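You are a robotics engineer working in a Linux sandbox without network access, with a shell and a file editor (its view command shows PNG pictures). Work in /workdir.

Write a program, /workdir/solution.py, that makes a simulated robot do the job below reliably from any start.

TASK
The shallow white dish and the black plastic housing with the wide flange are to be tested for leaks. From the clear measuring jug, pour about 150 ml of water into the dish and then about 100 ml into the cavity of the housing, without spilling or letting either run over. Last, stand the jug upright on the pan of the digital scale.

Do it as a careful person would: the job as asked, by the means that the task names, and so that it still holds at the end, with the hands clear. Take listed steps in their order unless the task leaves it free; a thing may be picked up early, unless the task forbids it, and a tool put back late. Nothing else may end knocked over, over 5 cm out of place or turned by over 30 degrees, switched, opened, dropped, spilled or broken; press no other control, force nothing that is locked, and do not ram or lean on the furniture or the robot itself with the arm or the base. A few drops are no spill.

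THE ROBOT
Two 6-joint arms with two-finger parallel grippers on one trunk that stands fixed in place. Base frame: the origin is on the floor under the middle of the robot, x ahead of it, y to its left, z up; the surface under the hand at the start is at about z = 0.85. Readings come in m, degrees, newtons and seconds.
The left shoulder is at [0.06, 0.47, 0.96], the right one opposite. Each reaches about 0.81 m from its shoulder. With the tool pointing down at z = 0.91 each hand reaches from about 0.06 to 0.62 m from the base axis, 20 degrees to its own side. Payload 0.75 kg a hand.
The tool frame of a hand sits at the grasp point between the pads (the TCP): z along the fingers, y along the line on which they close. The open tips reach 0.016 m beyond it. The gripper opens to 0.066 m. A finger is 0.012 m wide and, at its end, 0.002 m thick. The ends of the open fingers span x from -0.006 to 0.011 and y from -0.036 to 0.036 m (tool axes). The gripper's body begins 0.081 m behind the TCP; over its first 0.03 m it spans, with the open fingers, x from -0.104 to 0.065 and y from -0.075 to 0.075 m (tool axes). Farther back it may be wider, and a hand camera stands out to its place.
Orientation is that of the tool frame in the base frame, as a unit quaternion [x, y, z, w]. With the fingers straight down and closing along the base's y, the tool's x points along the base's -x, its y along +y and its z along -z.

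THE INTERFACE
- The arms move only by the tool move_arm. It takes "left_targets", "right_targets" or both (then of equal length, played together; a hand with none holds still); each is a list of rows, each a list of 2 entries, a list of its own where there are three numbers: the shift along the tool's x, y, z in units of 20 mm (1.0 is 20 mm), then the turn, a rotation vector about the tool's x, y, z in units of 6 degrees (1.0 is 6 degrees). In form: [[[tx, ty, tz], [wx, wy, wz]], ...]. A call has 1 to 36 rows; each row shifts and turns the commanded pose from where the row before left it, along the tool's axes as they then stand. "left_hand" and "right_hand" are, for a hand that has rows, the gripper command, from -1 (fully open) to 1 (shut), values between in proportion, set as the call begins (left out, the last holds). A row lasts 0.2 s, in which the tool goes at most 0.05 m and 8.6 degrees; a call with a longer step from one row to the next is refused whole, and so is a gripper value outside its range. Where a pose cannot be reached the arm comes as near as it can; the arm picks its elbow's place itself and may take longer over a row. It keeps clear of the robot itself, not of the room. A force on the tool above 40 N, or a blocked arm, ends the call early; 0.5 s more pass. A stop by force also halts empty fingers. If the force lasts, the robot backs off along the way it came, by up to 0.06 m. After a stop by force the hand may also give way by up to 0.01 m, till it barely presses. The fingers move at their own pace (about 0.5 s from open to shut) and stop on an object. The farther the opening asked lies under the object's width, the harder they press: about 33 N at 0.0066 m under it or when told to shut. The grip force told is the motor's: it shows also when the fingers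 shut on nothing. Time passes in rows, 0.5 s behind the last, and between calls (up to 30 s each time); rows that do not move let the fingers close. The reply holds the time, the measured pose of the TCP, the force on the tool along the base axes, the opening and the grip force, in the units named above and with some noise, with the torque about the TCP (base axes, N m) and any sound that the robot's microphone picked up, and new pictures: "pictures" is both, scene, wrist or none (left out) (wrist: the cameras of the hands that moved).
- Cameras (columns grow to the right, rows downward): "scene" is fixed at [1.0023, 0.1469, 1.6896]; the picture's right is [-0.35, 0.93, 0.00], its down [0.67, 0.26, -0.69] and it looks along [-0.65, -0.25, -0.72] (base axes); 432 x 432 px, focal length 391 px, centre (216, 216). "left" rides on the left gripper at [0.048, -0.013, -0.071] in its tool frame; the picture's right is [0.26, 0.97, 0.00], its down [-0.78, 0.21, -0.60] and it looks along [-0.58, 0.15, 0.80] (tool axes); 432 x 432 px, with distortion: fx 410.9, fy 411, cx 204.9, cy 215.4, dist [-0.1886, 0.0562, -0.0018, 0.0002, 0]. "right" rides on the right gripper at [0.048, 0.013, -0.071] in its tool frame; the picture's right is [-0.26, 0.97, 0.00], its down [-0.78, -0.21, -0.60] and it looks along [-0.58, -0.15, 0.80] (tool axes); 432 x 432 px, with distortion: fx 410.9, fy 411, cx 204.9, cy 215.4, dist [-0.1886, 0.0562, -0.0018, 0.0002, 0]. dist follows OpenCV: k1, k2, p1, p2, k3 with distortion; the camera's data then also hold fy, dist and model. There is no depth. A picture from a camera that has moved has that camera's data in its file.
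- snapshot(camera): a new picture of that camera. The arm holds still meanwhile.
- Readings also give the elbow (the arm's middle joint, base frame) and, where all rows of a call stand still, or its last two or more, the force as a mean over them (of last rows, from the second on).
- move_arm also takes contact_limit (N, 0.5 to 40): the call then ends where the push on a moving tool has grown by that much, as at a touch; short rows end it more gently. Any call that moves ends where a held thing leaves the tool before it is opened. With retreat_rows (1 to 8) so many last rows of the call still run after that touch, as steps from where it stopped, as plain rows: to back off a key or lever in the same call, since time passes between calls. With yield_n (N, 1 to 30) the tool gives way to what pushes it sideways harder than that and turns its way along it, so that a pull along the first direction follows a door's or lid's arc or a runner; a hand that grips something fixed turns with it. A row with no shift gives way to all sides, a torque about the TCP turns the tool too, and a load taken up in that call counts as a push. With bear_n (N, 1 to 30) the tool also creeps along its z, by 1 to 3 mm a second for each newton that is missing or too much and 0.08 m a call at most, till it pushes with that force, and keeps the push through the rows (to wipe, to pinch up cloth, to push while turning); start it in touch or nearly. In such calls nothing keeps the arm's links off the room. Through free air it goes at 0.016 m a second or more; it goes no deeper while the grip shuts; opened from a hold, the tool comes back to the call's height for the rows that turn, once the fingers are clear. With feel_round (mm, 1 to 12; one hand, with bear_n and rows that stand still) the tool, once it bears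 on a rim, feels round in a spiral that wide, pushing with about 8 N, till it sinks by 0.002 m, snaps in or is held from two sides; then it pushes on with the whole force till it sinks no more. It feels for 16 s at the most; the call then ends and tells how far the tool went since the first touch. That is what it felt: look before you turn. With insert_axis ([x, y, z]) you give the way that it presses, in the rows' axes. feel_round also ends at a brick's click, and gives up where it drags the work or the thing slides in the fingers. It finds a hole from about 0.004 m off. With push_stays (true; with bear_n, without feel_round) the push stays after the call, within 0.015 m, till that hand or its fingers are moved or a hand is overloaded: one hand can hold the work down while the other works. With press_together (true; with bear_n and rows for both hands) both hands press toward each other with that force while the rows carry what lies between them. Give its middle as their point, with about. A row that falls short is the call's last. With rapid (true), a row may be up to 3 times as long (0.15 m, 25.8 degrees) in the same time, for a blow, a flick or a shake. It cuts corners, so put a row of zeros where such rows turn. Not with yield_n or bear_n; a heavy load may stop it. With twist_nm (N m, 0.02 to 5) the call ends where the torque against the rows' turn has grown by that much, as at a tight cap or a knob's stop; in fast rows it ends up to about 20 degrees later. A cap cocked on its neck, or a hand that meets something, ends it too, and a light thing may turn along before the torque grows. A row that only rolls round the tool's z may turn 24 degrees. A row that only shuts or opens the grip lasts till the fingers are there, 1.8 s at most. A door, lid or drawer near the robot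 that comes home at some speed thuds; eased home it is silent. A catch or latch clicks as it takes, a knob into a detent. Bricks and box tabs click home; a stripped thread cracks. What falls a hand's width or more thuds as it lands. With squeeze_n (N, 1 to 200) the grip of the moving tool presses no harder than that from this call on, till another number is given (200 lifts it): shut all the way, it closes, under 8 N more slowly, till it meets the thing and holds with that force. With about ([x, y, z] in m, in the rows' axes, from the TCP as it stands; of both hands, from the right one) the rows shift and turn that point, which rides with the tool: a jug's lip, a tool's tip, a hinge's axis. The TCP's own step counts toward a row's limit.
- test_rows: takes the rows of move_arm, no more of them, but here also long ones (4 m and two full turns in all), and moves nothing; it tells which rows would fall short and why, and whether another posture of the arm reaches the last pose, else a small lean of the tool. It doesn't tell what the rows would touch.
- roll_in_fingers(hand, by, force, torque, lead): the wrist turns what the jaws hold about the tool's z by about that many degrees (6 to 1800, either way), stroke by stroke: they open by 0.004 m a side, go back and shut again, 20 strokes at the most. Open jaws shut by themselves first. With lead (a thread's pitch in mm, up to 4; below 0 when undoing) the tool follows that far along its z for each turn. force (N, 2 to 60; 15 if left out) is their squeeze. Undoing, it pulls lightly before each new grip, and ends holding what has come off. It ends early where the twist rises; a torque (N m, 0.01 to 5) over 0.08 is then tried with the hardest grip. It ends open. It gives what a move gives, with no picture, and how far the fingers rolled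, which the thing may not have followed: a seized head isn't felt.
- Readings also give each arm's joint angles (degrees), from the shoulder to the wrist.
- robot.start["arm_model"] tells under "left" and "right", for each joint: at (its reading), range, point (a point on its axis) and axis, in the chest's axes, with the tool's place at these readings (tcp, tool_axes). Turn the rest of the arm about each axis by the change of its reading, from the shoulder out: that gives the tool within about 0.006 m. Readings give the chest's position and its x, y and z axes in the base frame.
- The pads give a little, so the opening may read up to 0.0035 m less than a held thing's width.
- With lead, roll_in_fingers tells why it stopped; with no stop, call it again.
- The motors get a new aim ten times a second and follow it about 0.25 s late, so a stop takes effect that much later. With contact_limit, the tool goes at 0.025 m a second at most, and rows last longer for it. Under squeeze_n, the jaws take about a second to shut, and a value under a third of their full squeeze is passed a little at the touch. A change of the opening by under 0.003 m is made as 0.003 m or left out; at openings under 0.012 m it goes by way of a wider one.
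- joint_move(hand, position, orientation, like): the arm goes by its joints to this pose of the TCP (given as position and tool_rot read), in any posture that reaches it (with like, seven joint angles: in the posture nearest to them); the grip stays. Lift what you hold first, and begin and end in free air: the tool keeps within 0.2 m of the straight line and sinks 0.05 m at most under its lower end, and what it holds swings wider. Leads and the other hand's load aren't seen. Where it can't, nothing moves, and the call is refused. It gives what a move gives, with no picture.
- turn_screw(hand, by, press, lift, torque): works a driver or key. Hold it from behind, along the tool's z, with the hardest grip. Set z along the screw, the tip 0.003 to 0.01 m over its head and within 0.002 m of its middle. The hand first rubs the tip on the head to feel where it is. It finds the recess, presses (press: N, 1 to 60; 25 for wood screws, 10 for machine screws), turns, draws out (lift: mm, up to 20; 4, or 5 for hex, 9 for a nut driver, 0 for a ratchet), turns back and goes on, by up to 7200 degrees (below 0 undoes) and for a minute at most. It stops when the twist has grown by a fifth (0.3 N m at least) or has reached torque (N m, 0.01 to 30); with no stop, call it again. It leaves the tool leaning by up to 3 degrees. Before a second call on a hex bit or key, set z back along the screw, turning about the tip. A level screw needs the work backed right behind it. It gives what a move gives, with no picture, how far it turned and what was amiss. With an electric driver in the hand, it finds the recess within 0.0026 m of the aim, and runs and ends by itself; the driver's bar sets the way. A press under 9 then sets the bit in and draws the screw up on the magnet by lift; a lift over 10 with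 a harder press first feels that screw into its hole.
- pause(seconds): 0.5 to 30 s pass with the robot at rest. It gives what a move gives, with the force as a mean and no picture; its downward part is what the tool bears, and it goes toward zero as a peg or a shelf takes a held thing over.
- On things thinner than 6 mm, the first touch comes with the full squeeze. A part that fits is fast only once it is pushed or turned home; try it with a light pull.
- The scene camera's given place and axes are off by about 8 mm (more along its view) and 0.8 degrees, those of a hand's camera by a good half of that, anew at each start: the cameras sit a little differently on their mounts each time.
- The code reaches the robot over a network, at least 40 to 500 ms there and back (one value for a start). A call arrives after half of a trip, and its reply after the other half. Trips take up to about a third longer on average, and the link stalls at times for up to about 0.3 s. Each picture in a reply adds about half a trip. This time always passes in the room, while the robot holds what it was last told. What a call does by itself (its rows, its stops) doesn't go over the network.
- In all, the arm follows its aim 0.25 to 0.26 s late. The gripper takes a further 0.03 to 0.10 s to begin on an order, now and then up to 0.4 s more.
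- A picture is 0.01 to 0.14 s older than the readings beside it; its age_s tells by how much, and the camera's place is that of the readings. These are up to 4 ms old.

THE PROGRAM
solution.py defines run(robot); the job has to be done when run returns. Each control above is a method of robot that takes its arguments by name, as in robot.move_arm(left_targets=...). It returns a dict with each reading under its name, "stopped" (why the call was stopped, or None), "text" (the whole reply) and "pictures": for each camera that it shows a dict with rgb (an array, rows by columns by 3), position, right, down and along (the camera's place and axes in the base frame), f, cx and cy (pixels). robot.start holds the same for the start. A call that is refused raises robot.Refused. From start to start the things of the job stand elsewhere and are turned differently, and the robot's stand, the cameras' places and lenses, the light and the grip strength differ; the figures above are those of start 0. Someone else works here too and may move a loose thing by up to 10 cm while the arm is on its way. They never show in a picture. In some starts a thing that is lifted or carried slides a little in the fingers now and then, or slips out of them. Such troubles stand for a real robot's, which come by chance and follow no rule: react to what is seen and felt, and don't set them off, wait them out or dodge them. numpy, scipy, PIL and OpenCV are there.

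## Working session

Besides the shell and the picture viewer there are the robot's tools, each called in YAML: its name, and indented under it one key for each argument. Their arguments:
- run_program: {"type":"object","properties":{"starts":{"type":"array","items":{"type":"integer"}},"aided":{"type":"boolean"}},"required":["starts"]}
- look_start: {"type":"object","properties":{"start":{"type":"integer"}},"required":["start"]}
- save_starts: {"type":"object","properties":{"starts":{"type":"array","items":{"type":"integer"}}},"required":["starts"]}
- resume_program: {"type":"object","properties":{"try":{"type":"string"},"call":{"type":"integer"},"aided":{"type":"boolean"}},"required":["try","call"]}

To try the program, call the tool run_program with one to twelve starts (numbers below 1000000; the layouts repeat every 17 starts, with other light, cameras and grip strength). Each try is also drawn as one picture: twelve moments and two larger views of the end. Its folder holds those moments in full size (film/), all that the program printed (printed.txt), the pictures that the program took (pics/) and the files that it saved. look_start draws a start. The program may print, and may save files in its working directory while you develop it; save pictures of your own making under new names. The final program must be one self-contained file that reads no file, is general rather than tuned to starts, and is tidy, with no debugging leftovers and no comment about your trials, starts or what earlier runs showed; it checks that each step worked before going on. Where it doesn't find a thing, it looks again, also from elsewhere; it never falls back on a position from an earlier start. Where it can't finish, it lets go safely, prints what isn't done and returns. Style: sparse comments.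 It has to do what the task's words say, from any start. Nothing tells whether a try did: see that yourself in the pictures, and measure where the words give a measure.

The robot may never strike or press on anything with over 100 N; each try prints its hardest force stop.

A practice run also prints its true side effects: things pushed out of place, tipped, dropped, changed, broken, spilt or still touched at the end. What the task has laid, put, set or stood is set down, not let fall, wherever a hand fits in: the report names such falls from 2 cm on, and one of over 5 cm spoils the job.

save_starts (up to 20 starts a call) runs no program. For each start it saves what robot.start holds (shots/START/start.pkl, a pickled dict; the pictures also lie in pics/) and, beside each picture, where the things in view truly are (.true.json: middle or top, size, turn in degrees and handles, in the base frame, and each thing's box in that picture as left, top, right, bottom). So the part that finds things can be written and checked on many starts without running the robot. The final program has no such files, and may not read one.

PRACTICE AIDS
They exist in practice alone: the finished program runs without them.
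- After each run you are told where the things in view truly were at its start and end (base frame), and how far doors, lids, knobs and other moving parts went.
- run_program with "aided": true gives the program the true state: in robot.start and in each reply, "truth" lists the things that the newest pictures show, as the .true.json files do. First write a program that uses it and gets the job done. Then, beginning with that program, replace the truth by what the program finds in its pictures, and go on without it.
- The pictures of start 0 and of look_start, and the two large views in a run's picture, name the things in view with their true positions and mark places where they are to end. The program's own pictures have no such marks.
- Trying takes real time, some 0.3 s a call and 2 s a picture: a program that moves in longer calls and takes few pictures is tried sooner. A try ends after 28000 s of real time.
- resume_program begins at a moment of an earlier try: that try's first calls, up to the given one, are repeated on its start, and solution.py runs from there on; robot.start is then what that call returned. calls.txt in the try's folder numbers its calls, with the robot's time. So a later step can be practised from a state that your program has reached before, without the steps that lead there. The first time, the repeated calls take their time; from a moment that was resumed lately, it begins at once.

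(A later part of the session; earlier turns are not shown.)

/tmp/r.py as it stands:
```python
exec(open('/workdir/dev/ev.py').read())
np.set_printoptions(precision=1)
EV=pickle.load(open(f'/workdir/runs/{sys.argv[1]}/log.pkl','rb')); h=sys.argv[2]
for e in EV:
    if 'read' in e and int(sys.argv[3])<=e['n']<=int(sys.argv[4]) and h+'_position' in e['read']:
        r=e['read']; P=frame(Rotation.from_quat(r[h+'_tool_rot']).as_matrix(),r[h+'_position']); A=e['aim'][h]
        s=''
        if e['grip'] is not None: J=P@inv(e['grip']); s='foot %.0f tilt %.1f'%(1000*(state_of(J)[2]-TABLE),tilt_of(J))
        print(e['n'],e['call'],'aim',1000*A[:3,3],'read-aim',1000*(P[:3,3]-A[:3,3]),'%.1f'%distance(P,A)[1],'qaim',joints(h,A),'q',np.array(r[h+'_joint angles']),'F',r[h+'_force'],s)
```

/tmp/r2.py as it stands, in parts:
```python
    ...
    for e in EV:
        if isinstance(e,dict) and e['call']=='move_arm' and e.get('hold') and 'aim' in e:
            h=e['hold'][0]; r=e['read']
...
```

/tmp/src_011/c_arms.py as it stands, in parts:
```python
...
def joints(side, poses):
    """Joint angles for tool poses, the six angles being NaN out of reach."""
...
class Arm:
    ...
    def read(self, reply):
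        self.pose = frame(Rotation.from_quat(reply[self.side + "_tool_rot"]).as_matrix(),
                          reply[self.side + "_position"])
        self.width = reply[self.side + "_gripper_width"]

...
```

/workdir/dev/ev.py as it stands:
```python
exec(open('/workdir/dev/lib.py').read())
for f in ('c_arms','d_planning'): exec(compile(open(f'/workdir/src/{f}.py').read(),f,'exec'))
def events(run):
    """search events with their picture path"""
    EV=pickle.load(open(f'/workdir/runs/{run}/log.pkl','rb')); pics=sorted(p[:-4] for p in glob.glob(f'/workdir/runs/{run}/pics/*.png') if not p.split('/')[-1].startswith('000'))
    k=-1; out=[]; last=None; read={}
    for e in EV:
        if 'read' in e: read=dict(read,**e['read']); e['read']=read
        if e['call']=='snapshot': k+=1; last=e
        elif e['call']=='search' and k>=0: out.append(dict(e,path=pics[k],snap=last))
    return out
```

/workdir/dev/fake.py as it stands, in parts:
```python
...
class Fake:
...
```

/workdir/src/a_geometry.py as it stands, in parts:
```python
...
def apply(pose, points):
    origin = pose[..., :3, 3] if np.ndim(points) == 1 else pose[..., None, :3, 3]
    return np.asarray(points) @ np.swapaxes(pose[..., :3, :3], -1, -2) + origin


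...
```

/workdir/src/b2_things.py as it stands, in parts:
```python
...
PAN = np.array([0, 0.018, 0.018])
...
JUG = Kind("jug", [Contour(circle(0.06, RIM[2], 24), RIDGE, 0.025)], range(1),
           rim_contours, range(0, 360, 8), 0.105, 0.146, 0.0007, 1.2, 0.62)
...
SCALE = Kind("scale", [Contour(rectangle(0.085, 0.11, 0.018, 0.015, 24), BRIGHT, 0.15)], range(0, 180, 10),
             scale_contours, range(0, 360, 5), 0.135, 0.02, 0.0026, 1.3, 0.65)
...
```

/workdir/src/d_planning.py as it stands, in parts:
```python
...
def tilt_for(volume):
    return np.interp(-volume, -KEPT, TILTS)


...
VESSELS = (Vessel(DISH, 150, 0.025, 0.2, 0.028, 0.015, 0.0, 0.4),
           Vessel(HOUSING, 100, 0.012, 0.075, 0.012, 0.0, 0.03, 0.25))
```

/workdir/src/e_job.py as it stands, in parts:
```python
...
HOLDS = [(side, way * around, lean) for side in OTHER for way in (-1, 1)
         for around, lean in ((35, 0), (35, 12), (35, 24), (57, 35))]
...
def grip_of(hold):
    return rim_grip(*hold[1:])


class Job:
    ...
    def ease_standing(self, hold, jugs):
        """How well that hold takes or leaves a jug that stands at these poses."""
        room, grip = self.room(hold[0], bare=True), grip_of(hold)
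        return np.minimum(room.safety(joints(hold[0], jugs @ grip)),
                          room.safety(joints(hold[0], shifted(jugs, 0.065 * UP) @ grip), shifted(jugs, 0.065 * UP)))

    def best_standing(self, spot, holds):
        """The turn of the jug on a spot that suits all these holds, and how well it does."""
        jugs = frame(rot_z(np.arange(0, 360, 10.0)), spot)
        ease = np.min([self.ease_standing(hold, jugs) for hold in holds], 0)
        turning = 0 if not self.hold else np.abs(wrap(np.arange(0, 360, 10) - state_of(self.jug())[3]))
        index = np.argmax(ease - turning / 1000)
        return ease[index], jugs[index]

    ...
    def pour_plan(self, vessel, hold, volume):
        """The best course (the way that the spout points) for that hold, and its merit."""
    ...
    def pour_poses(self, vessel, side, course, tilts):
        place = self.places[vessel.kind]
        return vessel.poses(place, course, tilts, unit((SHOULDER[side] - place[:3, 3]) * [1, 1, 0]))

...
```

```bash
cd /workdir && sed -i "s/isinstance(e,dict) and e\['call'\]=='move_arm'/isinstance(e,dict) and e.get('call')=='move_arm'/" /tmp/r2.py && python3 /tmp/r2.py; python3 /tmp/r.py 012_start3 right 18 30 | cut -c1-260
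```

```text
858
jug reach
 0.25 n=  1 lag [1.2 1.2 1.2 1.2] F [14.3 14.3 14.3] dz [-10.4 -10.4 -10.4] runs/starts 
 0.29 n=  3 lag [1.8 1.9 2.3 2.3] F [15.  15.4 15.5] dz [-19.6 -18.8 -15.5] runs/starts 
 0.33 n= 47 lag [-1.2 -0.9  1.6  2.2] F [ 4.9 15.8 17.6] dz [-16.3 -11.3  -0.6] runs/starts 
 0.37 n=  1 lag [1.3 1.3 1.3 1.3] F [15.6 15.6 15.6] dz [-12.8 -12.8 -12.8] runs/starts 
 0.41 n= 99 lag [-0.7  0.3  2.2  2.7] F [ 9.8 22.2 31.6] dz [-20.8 -14.2  -3.4] runs/starts 
 0.45 n=330 lag [-0.6  0.2  2.6  3.1] F [14.9 26.1 32.9] dz [-24.7 -18.   -4.7] runs/starts 
 0.49 n= 80 lag [-0.4  0.2  2.7  2.8] F [11.1 24.9 35. ] dz [-24.7 -18.4  -4.9] runs/starts 
 0.53 n= 25 lag [-0.5  0.   2.3  2.3] F [ 8.7 29.5 31.3] dz [-21.2 -20.1   1.3] runs/starts 
 0.57 n= 55 lag [-0.4  0.7  3.7  3.8] F [17.2 28.5 32.4] dz [-31.2 -29.1  -7.9] runs/starts 
 0.61 n=215 lag [0.1 1.  3.3 5. ] F [13.9 29.1 38.3] dz [-53.2 -32.1 -11.7] runs/starts [(9, 5), (9, 12), (10, 1), (11, 2), (11, 5), (11, 7), (12, 3), (12, 5), (12, 7)]
 0.65 n=  2 lag [2.5 3.1 3.6 3.7] F [21.5 35.1 38.5] dz [-34.1 -32.3 -25.2] runs/starts [(12, 3)]
wrist reach
 0.26 n= 25 lag [-0.9 -0.4  1.3  1.8] F [ 4.9 16.  16.9] dz [-14.5 -11.3  -0.2] runs/starts 
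 0.29 n= 43 lag [-1.  -0.2  1.7  1.9] F [10.3 16.  17.1] dz [-14.6 -10.8  -3.3] runs/starts 
 0.32 n= 66 lag [-1.2 -0.   1.8  2.2] F [ 5.3 15.4 19.5] dz [-24.7 -11.3  -4.3] runs/starts 
 0.35 n= 29 lag [-0.2  0.2  2.2  2.4] F [ 7.5 18.2 19.4] dz [-24.1 -13.7  -3.8] runs/starts 
 0.38 n=151 lag [-0.7  0.2  2.6  3.1] F [14.  20.3 28.2] dz [-24.7 -15.5  -3.8] runs/starts 
 0.41 n= 55 lag [-0.1  0.8  2.6  2.9] F [14.4 21.3 23. ] dz [-20.1 -17.6  -6.7] runs/starts 
 0.44 n= 23 lag [-0.2  2.   2.9  3. ] F [14.5 24.3 26.6] dz [-22.6 -19.6 -17.1] runs/starts 
 0.47 n=119 lag [-0.5  0.1  2.3  2.8] F [13.4 26.9 31.3] dz [-24.  -18.   -4.4] runs/starts [(9, 12), (10, 1), (10, 14), (11, 2), (11, 4), (11, 5), (11, 7), (12, 5), (12, 7)]
 0.50 n=185 lag [-0.5  0.7  3.1  3.5] F [15.5 28.7 35. ] dz [-35.5 -25.3  -9. ] runs/starts [(9, 5), (10, 1), (10, 14), (11, 2), (11, 4), (11, 5), (11, 7), (12, 5), (12, 7)]
 0.53 n=118 lag [0.1 0.8 3.3 5. ] F [13.1 30.  38.5] dz [-53.2 -31.  -10.9] runs/starts [(9, 5), (9, 12), (10, 1), (10, 14), (11, 4), (11, 5), (11, 7), (12, 3), (12, 5)]
 0.56 n= 44 lag [0.2 1.1 3.7 3.8] F [20.1 32.2 35.6] dz [-39.8 -33.7 -11.7] runs/starts [(10, 14), (11, 7), (12, 7)]
q3
 30.00 n=  6 lag [-0.8  1.1  3.   3.1] F [34.4 36.7 38.3] dz [-34.2 -30.5  -8.3] runs/starts [(10, 1), (12, 3)]
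 38.00 n= 28 lag [0.2 0.9 3.6 5. ] F [23.4 35.2 38.5] dz [-53.2 -35.1 -11.7] runs/starts [(10, 1), (11, 4), (11, 7), (12, 3), (12, 7)]
 46.00 n= 85 lag [-0.2  0.9  3.5  3.8] F [21.4 31.2 35.1] dz [-39.8 -29.2 -11.2] runs/starts [(9, 12), (10, 1), (10, 14), (11, 2), (11, 4), (11, 7), (12, 5), (12, 7)]
 54.00 n=179 lag [-0.4  0.6  3.   3.8] F [13.8 28.4 31.3] dz [-35.  -24.1  -7.6] runs/starts [(9, 5), (9, 12), (10, 1), (10, 14), (11, 2), (11, 4), (11, 5), (11, 7), (12, 5)]
 62.00 n=151 lag [-0.5  0.6  3.1  3.5] F [11.8 26.5 29.7] dz [-35.5 -23.2  -5.5] runs/starts 
 70.00 n= 30 lag [-0.   1.2  2.9  3. ] F [10.  23.9 26.6] dz [-24.  -20.3 -11.5] runs/starts 
 78.00 n= 28 lag [-0.2  0.3  2.3  2.6] F [11.5 21.6 24.1] dz [-20.1 -19.1  -5. ] runs/starts 
 86.00 n=175 lag [-0.5  0.4  2.7  3.1] F [14.  20.6 23. ] dz [-24.7 -16.3  -4.6] runs/starts 
 94.00 n= 53 lag [-0.9  0.1  1.9  2.2] F [11.5 18.6 28.2] dz [-14.6 -11.9  -2.2] runs/starts 
 102.00 n= 42 lag [-1.2  0.1  2.2  2.4] F [ 6.  16.1 19.4] dz [-24.7 -17.4  -4.9] runs/starts 
 110.00 n= 57 lag [-1.1 -0.2  1.5  1.9] F [ 5.4 15.9 17.2] dz [-14.5 -10.2  -3.3] runs/starts 
 118.00 n= 17 lag [-0.6 -0.3  1.1  1.2] F [ 5.  15.7 16.9] dz [-12.3  -9.4  -1. ] runs/starts 
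19 move_arm aim [ 491.3  -28.4 1052.2] read-aim [-0.  -0.1 -7.8] 1.7 qaim [34.1 40.6 40.7 39.4 76.9 -6.6] q [34.3 41.9  0.  39.3 38.3 78.2 -5.4] F [-27.5, -18.4, -14.5] foot 41 tilt 46.9
21 move_arm aim [ 491.2  -28.6 1060. ] read-aim [  2.4   1.2 -16.3] 2.6 qaim [33.9 39.6 41.7 40.5 76.  -7.8] q [34.1 42.   0.  39.7 39.4 77.3 -6.3] F [-0.1, 0.6, -4.4] foot 41 tilt 47.8
22 move_arm aim [ 488.7  -29.9 1068.4] read-aim [  3.9   2.2 -34.1] 4.0 qaim [33.9 38.3 42.6 40.6 75.7 -8.3] q [34.  42.   0.  41.6 40.  76.6 -7.4] F [32.3, 20.8, 1.9] foot 31 tilt 47.9
23 move_arm aim [ 486.5  -31.4 1086.2] read-aim [  6.6   2.4 -53.2] 5.8 qaim [34.  36.9 41.9 40.  75.9 -7.7] q [34.  41.9  0.  41.8 39.7 76.6 -7.3] F [19.1, 12.4, -10.8] foot 30 tilt 47.5
24 move_arm aim [ 493.1  -29.  1053. ] read-aim [-2.  -1.6 13.8] 1.2 qaim [33.9 43.2 35.5 39.1 80.5 -4. ] q [34.  41.8  0.  35.6 39.  80.4 -3.9] F [0.0, 0.2, -13.9] foot 64 tilt 47.9
25 move_arm aim [ 493.1  -29.  1053. ] read-aim [-2.4 -1.8 16.3] 1.6 qaim [33.9 43.2 35.5 39.1 80.5 -4. ] q [34.  41.7  0.  35.4 38.9 80.6 -3.9] F [6.3, 3.8, -9.6] foot 67 tilt 48.0
26 move_arm aim [ 71.5  35.8 995. ] read-aim [416.7 -70.2  70.6] 48.8 qaim [90.3 33.  54.1 -4.1 95.1 39.5] q [33.9 39.4  0.  40.  38.7 78.7 -4.5] F [-24.2, -15.7, -12.9] foot 63 tilt 47.6
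27 move_arm aim [ 488.2  -34.4 1085.6] read-aim [ 0.3  1.  -0.3] 0.4 qaim [33.9 41.3 32.6 38.1 82.9 -1. ] q [33.9 42.4  0.  30.7 38.3 83.9 -0.6] F [-28.9, -18.7, -16.9] foot 83 tilt 47.6
28 move_arm aim [ 71.5  35.8 995. ] read-aim [415.2 -73.5  46.7] 47.1 qaim [90.3 33.  54.1 -4.1 95.1 39.5] q [33.9 42.1  0.  38.5 37.8 81.7 -2.2] F [-17.1, -12.3, -12.6] foot 36 tilt 45.4
29 move_arm aim [ 71.5  35.8 995. ] read-aim [412.  -77.8  12.6] 45.7 qaim [90.3 33.  54.1 -4.1 95.1 39.5] q [34.3 41.3  0.  45.4 36.  78.6 -1.2] F [-24.3, -15.1, -11.6] foot 1 tilt 42.6
```

```bash
cd /workdir && cat dev/ev.py dev/dry.sh; cat dev/fake.py; cat dev/lib.py; grep -h STOPPED runs/0*/dbg.txt | cut -c1-100; grep -l STOPPED runs/0*/dbg.txt; nproc
```

```text
exec(open('/workdir/dev/lib.py').read())
for f in ('c_arms','d_planning'): exec(compile(open(f'/workdir/src/{f}.py').read(),f,'exec'))
def events(run):
    """search events with their picture path"""
    EV=pickle.load(open(f'/workdir/runs/{run}/log.pkl','rb')); pics=sorted(p[:-4] for p in glob.glob(f'/workdir/runs/{run}/pics/*.png') if not p.split('/')[-1].startswith('000'))
    k=-1; out=[]; last=None; read={}
    for e in EV:
        if 'read' in e: read=dict(read,**e['read']); e['read']=read
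        if e['call']=='snapshot': k+=1; last=e
        elif e['call']=='search' and k>=0: out.append(dict(e,path=pics[k],snap=last))
    return out
cd /workdir; (python dev/fake.py 0 1 2 3 4 5 6 7 8 > /tmp/o1 2>&1 & python dev/fake.py 9 10 11 12 13 14 15 16 > /tmp/o2 2>&1; wait); cat /tmp/o1 /tmp/o2
# kinematic dry run with truth-based sightings
import pickle,json,sys,time,os,builtins
exec(open('/workdir/dev/lib.py').read())
for f in ('c_arms','d_planning','e_job'): exec(compile(open(f'/workdir/src/{f}.py').read(),f,'exec'))
class Fake:
    class Refused(Exception): pass
    def __init__(s,n,seed=0,move=0):
        s.start=pickle.load(open(f'/workdir/shots/{n}/start.pkl','rb')); T=start_truth(n); s.rng=np.random.default_rng(seed)
        s.P={K:truth_of(T,K.name) for K in (JUG,DISH,HOUSING,SCALE)}; s.t=0; s.held=None; s.pics=0; s.V=330; s.got={DISH:0,HOUSING:0}; s.calls=0; s.worst=9
        s.T={h:frame(Rotation.from_quat(s.start[h+'_tool_rot']).as_matrix(),s.start[h+'_position']) for h in('left','right')}
        s.w={'left':.066,'right':.066}; s.press=0; s.err=s.rng.normal(2,1.5); s.log=[]
    def reply(s):
        r=dict(stopped=None,text='',time_s=s.t,pictures=s.start['pictures']); s.calls+=1
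        for h,T in s.T.items():
            T=shifted(T,s.press*UP) if s.held and s.held[0]==h else T
            r.update({h+'_tool_rot':Rotation.from_matrix(T[:3,:3]).as_quat(),h+'_position':T[:3,3],h+'_gripper_width':s.w[h],h+'_force':[0,0,0],h+'_grip_force':0})
        return r
    def snapshot(s,camera):
        s.t+=0.5; s.pics+=1; r=s.reply(); p=dict(s.start['pictures'][camera])
        if camera!='scene':
            C=s.T[camera]@CAMERA[camera]; p.update(position=C[:3,3],right=C[:3,0],down=C[:3,1],along=C[:3,2])
        r['pictures']={camera:p}; return r
    def pause(s,seconds): s.t+=seconds+0.4; return s.reply()
    def move_arm(s,**k):
        for h in s.T:
            if h+'_hand' in k:
                if k[h+'_hand']>0.9: s.held=(h,inv(s.T[h])@s.P[JUG]); s.w[h]=0.003
                else:
                    s.w[h]=0.033*(1-k[h+'_hand'])
                    if s.held and s.held[0]==h: s.held=None; s.press=0
            rows=k.get(h+'_targets',[]); assert len(rows)<=36
            for t,w in rows:
                assert norm(t)<=2.5 and norm(w)*6<=8.6,(t,w)
                s.T[h]=s.T[h]@frame(turn(np.radians(w)*6),np.array(t)*0.02); s.t+=0.2
                q=joints(h,s.T[h])
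                if not (np.all(q>=LOWEST) and np.all(q<=HIGHEST)): print('LIMIT',h,q)
                if s.held and s.held[0]==h:
                    J=s.T[h]@s.held[1]; x,y=J[:2,3]; floor=PLATE if x<0.21 else 0.868 if norm(J[:2,3]-s.P[SCALE][:2,3])<0.1 else TABLE
                    s.press=max(0,floor-J[2,3]); s.P[JUG]=J=shifted(J,s.press*UP)
                    keep=np.interp(angle_between(J[:3,2],UP)-s.err,TILTS,KEPT)
                    if keep<s.V:
                        K=min(s.got,key=lambda K:norm(apply(J,LIP)[:2]-s.P[K][:2,3])); s.got[K]+=s.V-keep; s.V=keep
                        if norm(apply(J,LIP)[:2]-s.P[K][:2,3])>0.045: print('SPILL')
        s.t+=0.9; return s.reply()
def search(view,kind,guess,half,count=3,yaws=None,lean=0):
    P=F.P[kind]; pts=apply(inv(view.pose)@P,circle(min(kind.radius,0.09) if kind is not JUG else 0.06,kind.top if kind is not HOUSING else 0.076,24)); seen=(view.pixels(view.project(pts))[2]&(pts[:,2]>0)).mean()
    ok=np.all(np.abs(P[:2,3]-guess[:2,3])<np.array(half[:2])+0.01) and seen>0.2
    return [Sighting(view,P.copy() if ok else guess,np.zeros(0),np.array([0.9 if ok else 0.2]),np.array([seen]))]
def fit_water(rim,sd):
    lv=np.linspace(0.003,0.1,200); return Sighting(rim.view,rim.pose,np.array([np.interp(F.V,volume_at(lv),lv),0,0]),np.array([rim.support[0],1,1,1]),np.ones(4))
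def lip_chart(views,jugs,hand):
    c=views[1].locate(apply(F.P[JUG],LIP)); r,k=np.indices((432,432)); vis=unhidden(views[1].pose[:3,3],apply(jugs[1],NEAR_LIP),hand[:,:3],hand[:,3]+0.007).mean()
    ray=unit(apply(jugs[1],LIP)-views[1].pose[:3,3])
    if not any(l.startswith(views[1].camera[0]+':') for l in F.log): F.log.append('%s:%.1f/f%.1f/e%d'%(views[1].camera[0],vis,-ray@jugs[1][:3,2],-np.degrees(np.arcsin(ray[2]))))
    return 0.8*vis*np.exp(-((k-c[0])**2+(r-c[1])**2)/400)
def wrapm(name,fmt):
    f=getattr(Job,name)
    def g(self,*a,**k):
        r=f(self,*a,**k); F.log.append(fmt(self,a,r)); return r
    setattr(Job,name,g)
wrapm('pick',lambda j,a,r:'pick(%s%d/%d)'%(a[0][0][0],*a[0][1:]))
wrapm('pour',lambda j,a,r:'pour(c%d m%.2f)'%(a[1],j.pour_plan(a[0],j.hold,j.volume)[0]) if not any(l.startswith('pour(c%d'%a[1]) for l in F.log) else 'p')
wrapm('set_down',lambda j,a,r:'down')
_route=route
def route(start,goals,spread,safety):
    c=_route(start,goals,spread,safety)
    if c is None: F.log.append('NOROUTE')
    else:
        m=safety(bezier(c,np.linspace(0,1,50))).min()
        if m<0.2: F.log.append('[%s %.2f@%d]'%('/'.join(f.function for f in __import__('inspect').stack()[2:4]),m,2*np.argmin(safety(bezier(c,np.linspace(0,1,50))))))
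    return c
if __name__=='__main__':
    for n in sys.argv[1:]:
        F=Fake(n,int(n)); t=time.time(); out=[]; print=lambda *a:out.append(' '.join(map(str,a))); run(F); print=builtins.print
        print(n,' '.join(F.log),'|',' '.join(dict.fromkeys(out)),'| t %.0f pics %d calls %d cpu %.0f'%(F.t,F.pics,F.calls,time.time()-t),flush=True)
import sys,glob,json,time,pickle
sys.path.insert(0,'/workdir/dev')
for f in ('a_geometry','b_vision','b2_things'): exec(compile(open(f'/workdir/src/{f}.py').read(),f,'exec'))
np.set_printoptions(precision=4,suppress=True,linewidth=200)
def load(path):
    j=json.load(open(path+'.json')); j['rgb']=cv2.imread(path+'.png')[...,::-1]; return j
def vw(path,shrink=1):
    p=load(path); v=View(p,path.split('_')[-1],shrink); v.rgb=p['rgb']; return v
def draw(v,S,model,k=2,crop=None,label=''):
    if S is not None: v=S.view
    im=v.picture['rgb'][...,::-1].astype(np.float32); lo,hi=np.percentile(im,[1,92]); im=np.clip((im-lo)/(hi-lo)*220+15,0,255).astype(np.uint8)
    im=cv2.resize(im,None,fx=k,fy=k,interpolation=cv2.INTER_CUBIC); kk=k*432/v.gray.shape[0]
    if S is not None:
        U=[]
        for C in model(apply(inv(S.pose),v.pose[:3,3]),*S.shape):
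            uv,_,tr,vis,off=match(v,C,inv(v.pose)@S.pose,2.5); P=v.project(apply(inv(v.pose)@S.pose,C.points)); U.append(P)
            for p,t,o in zip(P,tr,off):
                if np.abs(p).max()<2000: cv2.circle(im,tuple(int(round(((c+.5)*kk-.5)*16)) for c in p),14,(0,255,0) if t>0.3 and abs(o)<1.1 else (0,0,255),-1,cv2.LINE_AA,4)
        if crop:
            U=np.vstack(U); c=((U.min(0)+U.max(0))/2*kk).astype(int).clip(crop//2,im.shape[0]-crop//2); im=im[c[1]-crop//2:c[1]+crop//2,c[0]-crop//2:c[0]+crop//2].copy()
    elif crop: im=cv2.resize(im,(crop,crop))
    cv2.putText(im,label,(4,16),0,0.55,(0,255,255),1,cv2.LINE_AA); return im
def tile(ims,cols,out='/tmp/a.png'):
    ims=list(ims)
    while len(ims)%cols: ims.append(np.zeros_like(ims[0]))
    cv2.imwrite(out,np.vstack([np.hstack(ims[i:i+cols]) for i in range(0,len(ims),cols)]))
NAMES={'jug':'measuring jug','dish':'weighing dish','housing':'plastic housing','scale':'digital scale'}
def truth_of(things,name):
    t=[x for x in things if x['name']==NAMES[name]]
    if not t: return None
    t=t[0]; R=rot_z(t['yaw']); c=np.array(t['centre'],float); c[2]=t['foot_top_z'][0]
    return frame(R@rot_z(42*(name=='housing')),c+R@{'jug':[-0.015,0,0],'housing':[0.010,-0.002,0]}.get(name,[0,0,0]))
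def start_truth(n): return list({x['name']:x for c in ('left','right','scene') for x in json.load(open(f'/workdir/shots/{n}/pics/000_{c}.true.json'))['things']}.values())
 96 245.6 STOPPED stopped in row 3 (right hand): the force on the tool passed its limit at 44 N (the
106 262.5 STOPPED stopped in row 3 (right hand): the force on the tool passed its limit at 42 N (the
117 280.1 STOPPED stopped in row 3 (right hand): the force on the tool passed its limit at 43 N (the
128 297.9 STOPPED stopped in row 3 (right hand): the force on the tool passed its limit at 43 N (the
164 376.1 STOPPED stopped in row 3 (right hand): the force on the tool passed its limit at 40 N (the
 26  60.5 STOPPED stopped in row 3 (right hand): the force on the tool passed its limit at 40 N (the
 28  63.7 STOPPED stopped in row 3 (right hand): the force on the tool passed its limit at 40 N (the
 29  65.2 STOPPED stopped in row 3 (right hand): the force on the tool passed its limit at 40 N (the
runs/009_start12/dbg.txt
runs/009_start5/dbg.txt
runs/012_start3/dbg.txt
2
```

```bash
cd /workdir && grep -n -B2 -A2 STOPPED runs/009_start12/dbg.txt runs/009_start5/dbg.txt | cut -c1-220 | head -40; python3 /tmp/r.py 009_start12 right 93 98 2>&1| cut -c1-260;  python3 /tmp/r.py 009_start5 right 160 166 2>&1| cut -c1-260; grep -n "stopped" runs/012_start3/calls.txt | cut -c1-400; sed -n 24,30p runs/012_start3/calls.txt | cut -c1-300
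```

```text
runs/009_start12/dbg.txt-66- 94 242.9    down 1.1 of 7.0 foot 863.0 [0.819, 0.996]
runs/009_start12/dbg.txt-67- 95 244.3    down 2.5 of 7.0 foot 861.4 [0.82, 0.992]
runs/009_start12/dbg.txt:68: 96 245.6 STOPPED stopped in row 3 (right hand): the force on the tool passed its limit at 44 N (the readings are from after the stop); the commanded pose is now the measured one 
runs/009_start12/dbg.txt-69-right_elbow: [0.0591, -0.365, 1.2471]
runs/009_start12/dbg.txt-70-right joints allow a turn about the tool's z of: [70.0, -270.0]
--
runs/009_start12/dbg.txt-80-104 259.7    down 0.6 of 7.0 foot 859.5 [0.822, 0.99]
runs/009_start12/dbg.txt-81-105 261.1    down 1.0 of 7.0 foot 859.3 [0.823, 0.987]
runs/009_start12/dbg.txt:82:106 262.5 STOPPED stopped in row 3 (right hand): the force on the tool passed its limit at 42 N (the readings are from after the stop); the commanded pose is now the measured one 
runs/009_start12/dbg.txt-83-right_elbow: [0.0591, -0.3631, 1.247]
runs/009_start12/dbg.txt-84-right joints allow a turn about the tool's z of: [70.0, -270.0]
--
runs/009_start12/dbg.txt-96-115 277.3    down 0.5 of 7.0 foot 859.7 [0.826, 0.985]
runs/009_start12/dbg.txt-97-116 278.7    down 1.6 of 7.0 foot 858.5 [0.825, 0.983]
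runs/009_start12/dbg.txt:98:117 280.1 STOPPED stopped in row 3 (right hand): the force on the tool passed its limit at 43 N (the readings are from after the stop); the commanded pose is now the measured one 
runs/009_start12/dbg.txt-99-right_elbow: [0.0601, -0.3679, 1.248]
runs/009_start12/dbg.txt-100-right joints allow a turn about the tool's z of: [70.0, -270.0]
--
runs/009_start12/dbg.txt-111-126 295.2    down 1.5 of 7.0 foot 856.3 [0.826, 0.982]
runs/009_start12/dbg.txt-112-127 296.6    down 1.5 of 7.0 foot 855.4 [0.825, 0.982]
runs/009_start12/dbg.txt:113:128 297.9 STOPPED stopped in row 3 (right hand): the force on the tool passed its limit at 43 N (the readings are from after the stop); the commanded pose is now the measured one ]
runs/009_start12/dbg.txt-114-right_elbow: [0.06, -0.3611, 1.2462]
runs/009_start12/dbg.txt-115-right joints allow a turn about the tool's z of: [70.0, -270.0]
--
runs/009_start5/dbg.txt-116-162 373.5    down 3.3 of 7.0 foot 867.1 [0.82, 0.995]
runs/009_start5/dbg.txt-117-163 374.8    down 4.6 of 7.0 foot 862.6 [0.819, 0.995]
runs/009_start5/dbg.txt:118:164 376.1 STOPPED stopped in row 3 (right hand): the force on the tool passed its limit at 40 N (the readings are from after the stop); the commanded pose is now the measured one right_elbow: 
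runs/009_start5/dbg.txt-119-right joints allow a turn about the tool's z of: [270.0, -70.0]
runs/009_start5/dbg.txt-120-chest position: [0.0, -0.0003, 0.96]
93 move_arm aim [112.4 -51.5 964.9] read-aim [ 1.2 -0.4 13.2] 0.8 qaim [ 89.8  10.5  96.3 -15.9  68.7  97.8] q [ 90.    9.8   0.   94.8 -16.5  70.8  97.3] F [-2.4, 2.2, 22.9] foot 12 tilt 1.7
94 move_arm aim [112.4 -51.5 957.9] read-aim [-0.4  0.7 19.1] 1.2 qaim [ 89.8  10.9  97.2 -16.1  67.5  98.1] q [ 90.2   9.5   0.   95.5 -16.5  69.5  97.7] F [-4.6, 1.1, 32.0] foot 11 tilt 2.4
95 move_arm aim [112.4 -51.5 950.9] read-aim [-3.4  1.2 23.6] 1.8 qaim [ 89.8  11.3  98.  -16.2  66.3  98.5] q [ 90.5   9.3   0.   96.4 -16.5  68.3  98.5] F [-6.7, 0.4, 37.4] foot 9 tilt 3.2
96 move_arm aim [112.4 -51.5 943.9] read-aim [-5.1 -1.4 30.6] 1.8 qaim [ 89.8  11.7  98.8 -16.4  65.1  98.9] q [ 90.8   8.9   0.   96.9 -16.5  68.3  98.7] F [-1.2, -11.9, 1.3] foot 9 tilt 3.2
97 move_arm aim [107.3 -52.9 994.5] read-aim [ 0.   0.6 -7.3] 1.0 qaim [ 90.7   7.8  94.3 -16.1  71.7  97.6] q [ 90.8   8.9   0.   94.3 -16.3  71.6  97.5] F [-0.4, -12.4, -9.7] foot 21 tilt 2.3
98 move_arm aim [114.8 -56.3 994.5] read-aim [-0.3  3.4 -1.7] 0.5 qaim [ 89.6   9.2  92.3 -15.6  75.2  95.8] q [ 89.5  10.    0.   91.4 -15.2  75.3  95.2] F [-0.4, 8.7, 2.0] foot 26 tilt 0.4
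160 move_arm aim [106.5 -53.1 963.3] read-aim [ 3.6 -2.8 23.7] 2.4 qaim [  76.3   11.3   95.5   16.5   70.6 -101.5] q [  75.8    8.4    0.    95.    16.2   71.6 -101. ] F [6.4, 0.2, 27.5] foot 21 tilt 2.9
161 move_arm aim [106.5 -53.1 956.3] read-aim [ 3.6 -3.  26.6] 2.7 qaim [  76.3   11.7   96.3   16.6   69.4 -101.9] q [  75.8    8.4    0.    95.8   16.3   70.5 -101.2] F [4.4, -2.8, 29.0] foot 17 tilt 3.2
162 move_arm aim [106.5 -53.1 949.3] read-aim [ 3.7 -2.4 30.3] 3.2 qaim [  76.3   12.1   97.1   16.7   68.3 -102.3] q [  75.8    8.4    0.    96.5   16.5   69.4 -101.8] F [3.5, -6.4, 30.3] foot 14 tilt 3.8
163 move_arm aim [106.5 -53.1 942.3] read-aim [ 3.3 -2.4 32.7] 3.3 qaim [  76.3   12.6   97.9   16.9   67.1 -102.6] q [  75.8    8.5    0.    97.3   16.7   68.4 -102.2] F [4.1, -7.9, 32.3] foot 9 tilt 3.9
164 move_arm aim [106.5 -53.1 935.3] read-aim [ 4.2 -4.  39.2] 3.1 qaim [  76.3   13.    98.7   17.    65.9 -103. ] q [  75.6    8.4    0.    97.5   16.7   68.6 -102.2] F [-1.4, -10.6, 1.3] foot 9 tilt 3.6
24 55.6 s move_arm
25 59.0 s move_arm
26 60.5 s move_arm
27 62.1 s move_arm
28 63.7 s move_arm
29 65.2 s move_arm
```

```bash
cd /workdir && cat > /tmp/m1.py <<'EOF'
src=open('/workdir/dev/fake.py').read().split("if __name__")[0]; exec(src)
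np.set_printoptions(precision=2,suppress=True,linewidth=220)
for n in range(17):
    F=Fake(n); j=Job(F); j.places=dict(F.P)
    print(n,' '.join('%s(%.2f,%.2f)'%(k.name,*p[:2,3]) for k,p in F.P.items()))
    for v,V in zip(VESSELS,(330,180)):
        out=[]
        for h in HOLDS:
            m,c=j.pour_plan(v,h,V); tilts=np.linspace(tilt_for(V)-10,tilt_for(V-v.amount)+4,7)
            jugs=j.pour_poses(v,h[0],c,tilts); q=joints(h[0],jugs@grip_of(h))
            out.append((m,'%s%d/%d c%d m%.2f q3 %.0f'%(h[0][0],h[1],h[2],c,m,np.nanmin(q[:,2]) if m>-3 else 0)))
        out.sort(reverse=True); print('   ',v.kind.name[:4],' | '.join(o[1] for o in out[:5]))
    out=[]
    for h in HOLDS:
        m,J=j.best_standing(apply(F.P[SCALE],PAN),[h]); out.append((m,'%s%d/%d m%.2f q3 %.0f'%(h[0][0],h[1],h[2],m,joints(h[0],J@grip_of(h))[2])))
    out.sort(reverse=True); print('    scal',' | '.join(o[1] for o in out[:5]))
    out=[]
    for h in HOLDS:
        m=j.ease_standing(h,F.P[JUG]); out.append((m,'%s%d/%d m%.2f q3 %.0f'%(h[0][0],h[1],h[2],m,joints(h[0],F.P[JUG]@grip_of(h))[2])))
    out.sort(reverse=True); print('    pick',' | '.join(o[1] for o in out[:5]))
EOF
python3 /tmp/m1.py 2>&1 | grep -v Warn
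```

```text
0 jug(0.47,-0.37) dish(0.60,-0.13) housing(0.37,0.23) scale(0.33,-0.14)
    dish r57/35 c320 m0.91 q3 58 | r-57/35 c100 m0.83 q3 53 | r35/24 c310 m0.82 q3 57 | r-35/24 c110 m0.69 q3 55 | r35/12 c300 m0.28 q3 39
    hous l35/12 c250 m0.82 q3 103 | l35/24 c250 m0.81 q3 112 | l35/0 c240 m0.76 q3 98 | l-35/24 c30 m0.53 q3 110 | l-35/12 c60 m0.48 q3 111
    scal r57/35 m1.00 q3 66 | r35/24 m1.00 q3 68 | r35/12 m1.00 q3 67 | r35/0 m1.00 q3 66 | r-57/35 m1.00 q3 118
    pick r57/35 m1.00 q3 106 | r35/24 m1.00 q3 88 | r35/12 m1.00 q3 81 | r35/0 m1.00 q3 73 | r-57/35 m0.52 q3 102
1 jug(0.32,-0.41) dish(0.55,-0.16) housing(0.41,0.14) scale(0.33,-0.14)
    dish r57/35 c290 m1.00 q3 93 | r35/24 c290 m1.00 q3 82 | r35/12 c290 m1.00 q3 68 | r-57/35 c100 m1.00 q3 75 | r-35/24 c100 m1.00 q3 69
    hous l35/24 c240 m0.85 q3 94 | l35/12 c240 m0.85 q3 83 | l35/0 c230 m0.82 q3 75 | l-35/24 c20 m0.57 q3 84 | l-35/12 c30 m0.45 q3 81
    scal r57/35 m1.00 q3 69 | r35/24 m1.00 q3 64 | r35/12 m1.00 q3 68 | r35/0 m1.00 q3 66 | r-57/35 m1.00 q3 117
    pick r57/35 m1.00 q3 148 | r35/24 m1.00 q3 136 | r35/12 m1.00 q3 128 | r35/0 m1.00 q3 121 | r-57/35 m1.00 q3 115
2 jug(0.43,-0.47) dish(0.55,-0.12) housing(0.41,0.10) scale(0.33,-0.12)
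    dish r-57/35 c110 m1.00 q3 75 | r-35/24 c100 m1.00 q3 58 | r-35/12 c110 m1.00 q3 52 | r35/24 c340 m0.60 q3 47 | r57/35 c340 m0.48 q3 55
    hous l35/12 c240 m0.91 q3 74 | l35/24 c240 m0.90 q3 86 | l35/0 c230 m0.88 q3 66 | l-35/24 c20 m0.64 q3 80 | l-35/12 c30 m0.55 q3 76
    scal r57/35 m1.00 q3 66 | r35/24 m1.00 q3 66 | r35/12 m1.00 q3 65 | r35/0 m1.00 q3 66 | r-57/35 m1.00 q3 115
    pick r57/35 m1.00 q3 131 | r35/24 m1.00 q3 117 | r35/12 m1.00 q3 107 | r35/0 m1.00 q3 98 | r-57/35 m0.79 q3 90
3 jug(0.37,-0.38) dish(0.55,-0.14) housing(0.42,0.17) scale(0.33,-0.15)
    dish r57/35 c290 m1.00 q3 90 | r35/24 c290 m1.00 q3 79 | r35/12 c290 m1.00 q3 64 | r-57/35 c100 m1.00 q3 70 | r-35/24 c100 m1.00 q3 64
    hous l35/24 c250 m0.59 q3 93 | l35/0 c240 m0.59 q3 77 | l35/12 c250 m0.59 q3 83 | l-35/0 c110 m0.39 q3 90 | l-35/24 c70 m0.27 q3 108
    scal r57/35 m1.00 q3 67 | r35/24 m1.00 q3 69 | r35/12 m1.00 q3 65 | r35/0 m1.00 q3 65 | r-57/35 m1.00 q3 119
    pick r35/24 m1.00 q3 111 | r35/12 m1.00 q3 116 | r35/0 m1.00 q3 122 | r-35/24 m1.00 q3 117 | r-35/12 m1.00 q3 121
4 jug(0.35,-0.42) dish(0.60,-0.20) housing(0.42,0.21) scale(0.33,-0.14)
    dish r57/35 c300 m1.00 q3 81 | r-57/35 c100 m0.90 q3 73 | r-35/24 c90 m0.78 q3 55 | r35/12 c300 m0.70 q3 57 | r35/24 c300 m0.66 q3 72
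    hous l35/0 c240 m0.93 q3 86 | l35/12 c250 m0.91 q3 92 | l35/24 c250 m0.90 q3 102 | l-35/0 c240 m0.82 q3 59 | l-35/24 c30 m0.58 q3 97
    scal r57/35 m1.00 q3 64 | r35/24 m1.00 q3 66 | r35/12 m1.00 q3 66 | r35/0 m1.00 q3 65 | r-57/35 m1.00 q3 117
    pick r57/35 m1.00 q3 102 | r35/24 m1.00 q3 99 | r35/12 m1.00 q3 102 | r35/0 m1.00 q3 106 | r-57/35 m1.00 q3 146
5 jug(0.36,-0.30) dish(0.57,-0.12) housing(0.38,0.29) scale(0.33,-0.05)
    dish r57/35 c300 m1.00 q3 81 | r35/24 c300 m1.00 q3 70 | r35/12 c300 m1.00 q3 53 | r-57/35 c100 m1.00 q3 61 | r-35/24 c100 m1.00 q3 53
    hous l35/0 c250 m0.95 q3 104 | l35/12 c240 m0.94 q3 116 | l35/24 c240 m0.94 q3 125 | l-35/24 c40 m0.54 q3 117 | l-35/12 c50 m0.50 q3 112
    scal r57/35 m1.00 q3 70 | r35/24 m1.00 q3 65 | r35/12 m1.00 q3 68 | r35/0 m1.00 q3 67 | r-57/35 m1.00 q3 101
    pick r35/24 m1.00 q3 87 | r35/12 m1.00 q3 94 | r35/0 m1.00 q3 103 | r-57/35 m1.00 q3 128 | r-35/24 m1.00 q3 130
6 jug(0.38,-0.41) dish(0.56,-0.10) housing(0.35,0.12) scale(0.33,-0.11)
    dish r57/35 c310 m1.00 q3 74 | r35/24 c310 m1.00 q3 64 | r-57/35 c100 m1.00 q3 53 | r-35/24 c110 m1.00 q3 57 | r-35/12 c130 m0.86 q3 48
    hous l35/24 c240 m0.79 q3 97 | l35/12 c240 m0.79 q3 87 | l35/0 c230 m0.71 q3 81 | l-35/24 c20 m0.58 q3 97 | l-35/12 c20 m0.56 q3 87
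    scal r57/35 m1.00 q3 68 | r35/24 m1.00 q3 68 | r35/12 m1.00 q3 65 | r35/0 m1.00 q3 66 | r-57/35 m1.00 q3 113
    pick r57/35 m1.00 q3 86 | r35/24 m1.00 q3 90 | r35/12 m1.00 q3 97 | r35/0 m1.00 q3 104 | r-57/35 m1.00 q3 136
7 jug(0.50,-0.25) dish(0.56,-0.03) housing(0.51,0.20) scale(0.38,-0.04)
    dish r57/35 c320 m1.00 q3 55 | r35/24 c320 m0.47 q3 42 | r-57/35 c120 m0.42 q3 53 | r-35/24 c120 m0.37 q3 41 | l-57/35 c90 m0.36 q3 43
    hous l35/24 c270 m0.64 q3 67 | l35/12 c260 m0.60 q3 64 | l-35/24 c40 m0.50 q3 78 | l-35/12 c40 m0.50 q3 65 | l-35/0 c50 m0.48 q3 58
    scal r57/35 m1.00 q3 69 | r35/24 m1.00 q3 68 | r35/12 m1.00 q3 67 | r35/0 m1.00 q3 66 | r-57/35 m1.00 q3 92
    pick r-57/35 m1.00 q3 102 | r-35/24 m1.00 q3 101 | r-35/12 m1.00 q3 92 | r-35/0 m1.00 q3 83 | r35/0 m0.05 q3 53
8 jug(0.41,-0.51) dish(0.57,-0.24) housing(0.37,0.17) scale(0.33,-0.20)
    dish r57/35 c290 m1.00 q3 98 | r35/24 c290 m1.00 q3 89 | r35/12 c290 m1.00 q3 76 | r35/0 c300 m0.95 q3 59 | r-57/35 c130 m0.69 q3 101
    hous l35/24 c250 m0.78 q3 101 | l35/0 c240 m0.72 q3 87 | l35/12 c240 m0.72 q3 97 | l-35/24 c20 m0.61 q3 100 | l-35/0 c230 m0.49 q3 66
    scal r57/35 m1.00 q3 84 | r35/24 m1.00 q3 74 | r35/12 m1.00 q3 75 | r35/0 m1.00 q3 77 | r-57/35 m1.00 q3 126
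    pick r35/24 m1.00 q3 83 | r35/12 m1.00 q3 90 | r35/0 m1.00 q3 98 | r-57/35 m1.00 q3 132 | r-35/24 m1.00 q3 130
9 jug(0.37,-0.29) dish(0.60,-0.08) housing(0.34,0.31) scale(0.33,-0.07)
    dish r-57/35 c120 m0.81 q3 58 | r-35/24 c120 m0.68 q3 45 | r57/35 c320 m0.52 q3 50 | r35/24 c310 m0.20 q3 46 | r-35/12 c150 m-1.35 q3 15
    hous l35/24 c260 m0.80 q3 125 | l35/0 c250 m0.76 q3 112 | l35/12 c250 m0.75 q3 120 | l-35/0 c120 m0.44 q3 121 | l-35/24 c80 m0.43 q3 136
    scal r57/35 m1.00 q3 68 | r35/24 m1.00 q3 65 | r35/12 m1.00 q3 64 | r35/0 m1.00 q3 69 | r-57/35 m1.00 q3 105
    pick r57/35 m1.00 q3 105 | r35/24 m1.00 q3 92 | r35/12 m1.00 q3 90 | r35/0 m1.00 q3 88 | r-57/35 m1.00 q3 127
10 jug(0.37,-0.44) dish(0.62,-0.13) housing(0.35,0.23) scale(0.33,-0.15)
    dish r-57/35 c110 m0.69 q3 57 | r-35/24 c110 m0.66 q3 46 | r57/35 c320 m0.47 q3 48 | r35/24 c310 m0.37 q3 48 | r-35/12 c140 m-0.54 q3 28
    hous l35/24 c250 m0.91 q3 114 | l35/12 c250 m0.90 q3 106 | l35/0 c240 m0.89 q3 100 | l-35/24 c30 m0.64 q3 114 | l-35/12 c30 m0.57 q3 106
    scal r57/35 m1.00 q3 67 | r35/24 m1.00 q3 69 | r35/12 m1.00 q3 65 | r35/0 m1.00 q3 65 | r-57/35 m1.00 q3 119
    pick r57/35 m1.00 q3 105 | r35/24 m1.00 q3 98 | r35/12 m1.00 q3 99 | r35/0 m1.00 q3 101 | r-57/35 m1.00 q3 142
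11 jug(0.42,-0.41) dish(0.56,-0.15) housing(0.45,0.08) scale(0.33,-0.15)
    dish r-57/35 c100 m1.00 q3 71 | r-35/24 c100 m1.00 q3 64 | r-35/12 c100 m0.86 q3 48 | r57/35 c330 m0.66 q3 66 | r35/24 c330 m0.66 q3 59
    hous l35/24 c250 m0.82 q3 63 | l35/12 c240 m0.57 q3 59 | l-35/24 c20 m0.50 q3 64 | l-35/12 c60 m0.44 q3 74 | l57/35 c250 m0.29 q3 72
    scal r57/35 m1.00 q3 67 | r35/24 m1.00 q3 69 | r35/12 m1.00 q3 65 | r35/0 m1.00 q3 65 | r-57/35 m1.00 q3 119
    pick r-57/35 m1.00 q3 118 | r-35/24 m1.00 q3 124 | r-35/12 m1.00 q3 120 | r-35/0 m1.00 q3 117 | r35/0 m0.49 q3 101
12 jug(0.44,-0.27) dish(0.51,-0.03) housing(0.39,0.23) scale(0.33,-0.03)
    dish r57/35 c330 m1.00 q3 63 | r35/24 c330 m1.00 q3 55 | r-57/35 c120 m1.00 q3 64 | r-35/24 c120 m1.00 q3 56 | l-35/24 c60 m0.80 q3 47
    hous l35/0 c240 m0.97 q3 96 | l35/24 c240 m0.95 q3 115 | l35/12 c240 m0.95 q3 105 | l-35/0 c230 m0.62 q3 77 | l-35/24 c30 m0.61 q3 106
    scal r57/35 m1.00 q3 64 | r35/24 m1.00 q3 67 | r35/12 m1.00 q3 68 | r35/0 m1.00 q3 66 | r-57/35 m1.00 q3 98
    pick r35/24 m1.00 q3 87 | r35/12 m1.00 q3 93 | r35/0 m1.00 q3 100 | r-35/24 m1.00 q3 91 | r-35/12 m1.00 q3 96
13 jug(0.33,-0.33) dish(0.53,-0.06) housing(0.32,0.26) scale(0.33,-0.03)
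    dish r57/35 c280 m1.00 q3 83 | r35/24 c290 m1.00 q3 68 | r35/12 c290 m1.00 q3 51 | r-57/35 c110 m1.00 q3 61 | r-35/24 c110 m1.00 q3 53
    hous l35/24 c250 m0.67 q3 124 | l35/12 c240 m0.62 q3 119 | l35/0 c240 m0.62 q3 111 | l-35/24 c30 m0.39 q3 123 | l-35/0 c110 m0.34 q3 119
    scal r57/35 m1.00 q3 63 | r35/24 m1.00 q3 66 | r35/12 m1.00 q3 67 | r35/0 m1.00 q3 65 | r-57/35 m1.00 q3 98
    pick r-57/35 m1.00 q3 127 | r-35/24 m1.00 q3 133 | r-35/12 m1.00 q3 131 | r-35/0 m1.00 q3 128 | r57/35 m0.68 q3 91
14 jug(0.38,-0.39) dish(0.64,-0.21) housing(0.37,0.21) scale(0.33,-0.16)
    dish r57/35 c310 m0.47 q3 62 | r-57/35 c100 m0.45 q3 64 | r35/24 c300 m0.07 q3 60 | r35/12 c300 m-0.27 q3 38 | r-35/24 c90 m-0.46 q3 42
    hous l35/12 c250 m0.93 q3 101 | l35/24 c250 m0.90 q3 110 | l35/0 c240 m0.86 q3 96 | l-35/24 c30 m0.62 q3 110 | l-35/12 c30 m0.55 q3 101
    scal r57/35 m1.00 q3 70 | r35/24 m1.00 q3 66 | r35/12 m1.00 q3 65 | r35/0 m1.00 q3 65 | r-57/35 m1.00 q3 120
    pick r57/35 m1.00 q3 88 | r35/24 m1.00 q3 90 | r35/12 m1.00 q3 95 | r35/0 m1.00 q3 101 | r-57/35 m1.00 q3 138
15 jug(0.41,-0.27) dish(0.58,-0.03) housing(0.37,0.31) scale(0.33,0.03)
    dish r57/35 c310 m0.68 q3 53 | r-57/35 c120 m0.35 q3 44 | r35/24 c300 m0.32 q3 40 | l-57/35 c70 m0.22 q3 38 | r-35/24 c130 m0.03 q3 36
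    hous l35/24 c220 m1.00 q3 132 | l35/12 c220 m1.00 q3 123 | l35/0 c210 m0.98 q3 115 | l57/35 c210 m0.50 q3 144 | l-35/0 c190 m0.41 q3 105
    scal r57/35 m1.00 q3 68 | r35/24 m1.00 q3 65 | r-57/35 m1.00 q3 85 | r-35/24 m1.00 q3 67 | l57/35 m1.00 q3 104
    pick r35/24 m1.00 q3 99 | r35/12 m1.00 q3 103 | r35/0 m1.00 q3 108 | r-35/24 m1.00 q3 94 | r-35/12 m1.00 q3 100
16 jug(0.39,-0.47) dish(0.58,-0.20) housing(0.44,0.07) scale(0.33,-0.14)
    dish r57/35 c300 m1.00 q3 86 | r35/24 c300 m0.97 q3 77 | r-57/35 c100 m0.76 q3 77 | r-35/24 c100 m0.76 q3 71 | r35/12 c300 m0.66 q3 62
    hous l35/24 c250 m0.85 q3 63 | l35/12 c240 m0.78 q3 58 | l-35/24 c20 m0.58 q3 65 | l-35/12 c30 m0.48 q3 61 | l57/35 c230 m0.39 q3 88
    scal r57/35 m1.00 q3 65 | r35/24 m1.00 q3 67 | r35/12 m1.00 q3 66 | r35/0 m1.00 q3 65 | r-57/35 m1.00 q3 118
    pick r57/35 m1.00 q3 129 | r35/24 m1.00 q3 132 | r35/12 m1.00 q3 127 | r35/0 m1.00 q3 123 | r-35/12 m1.00 q3 99
```

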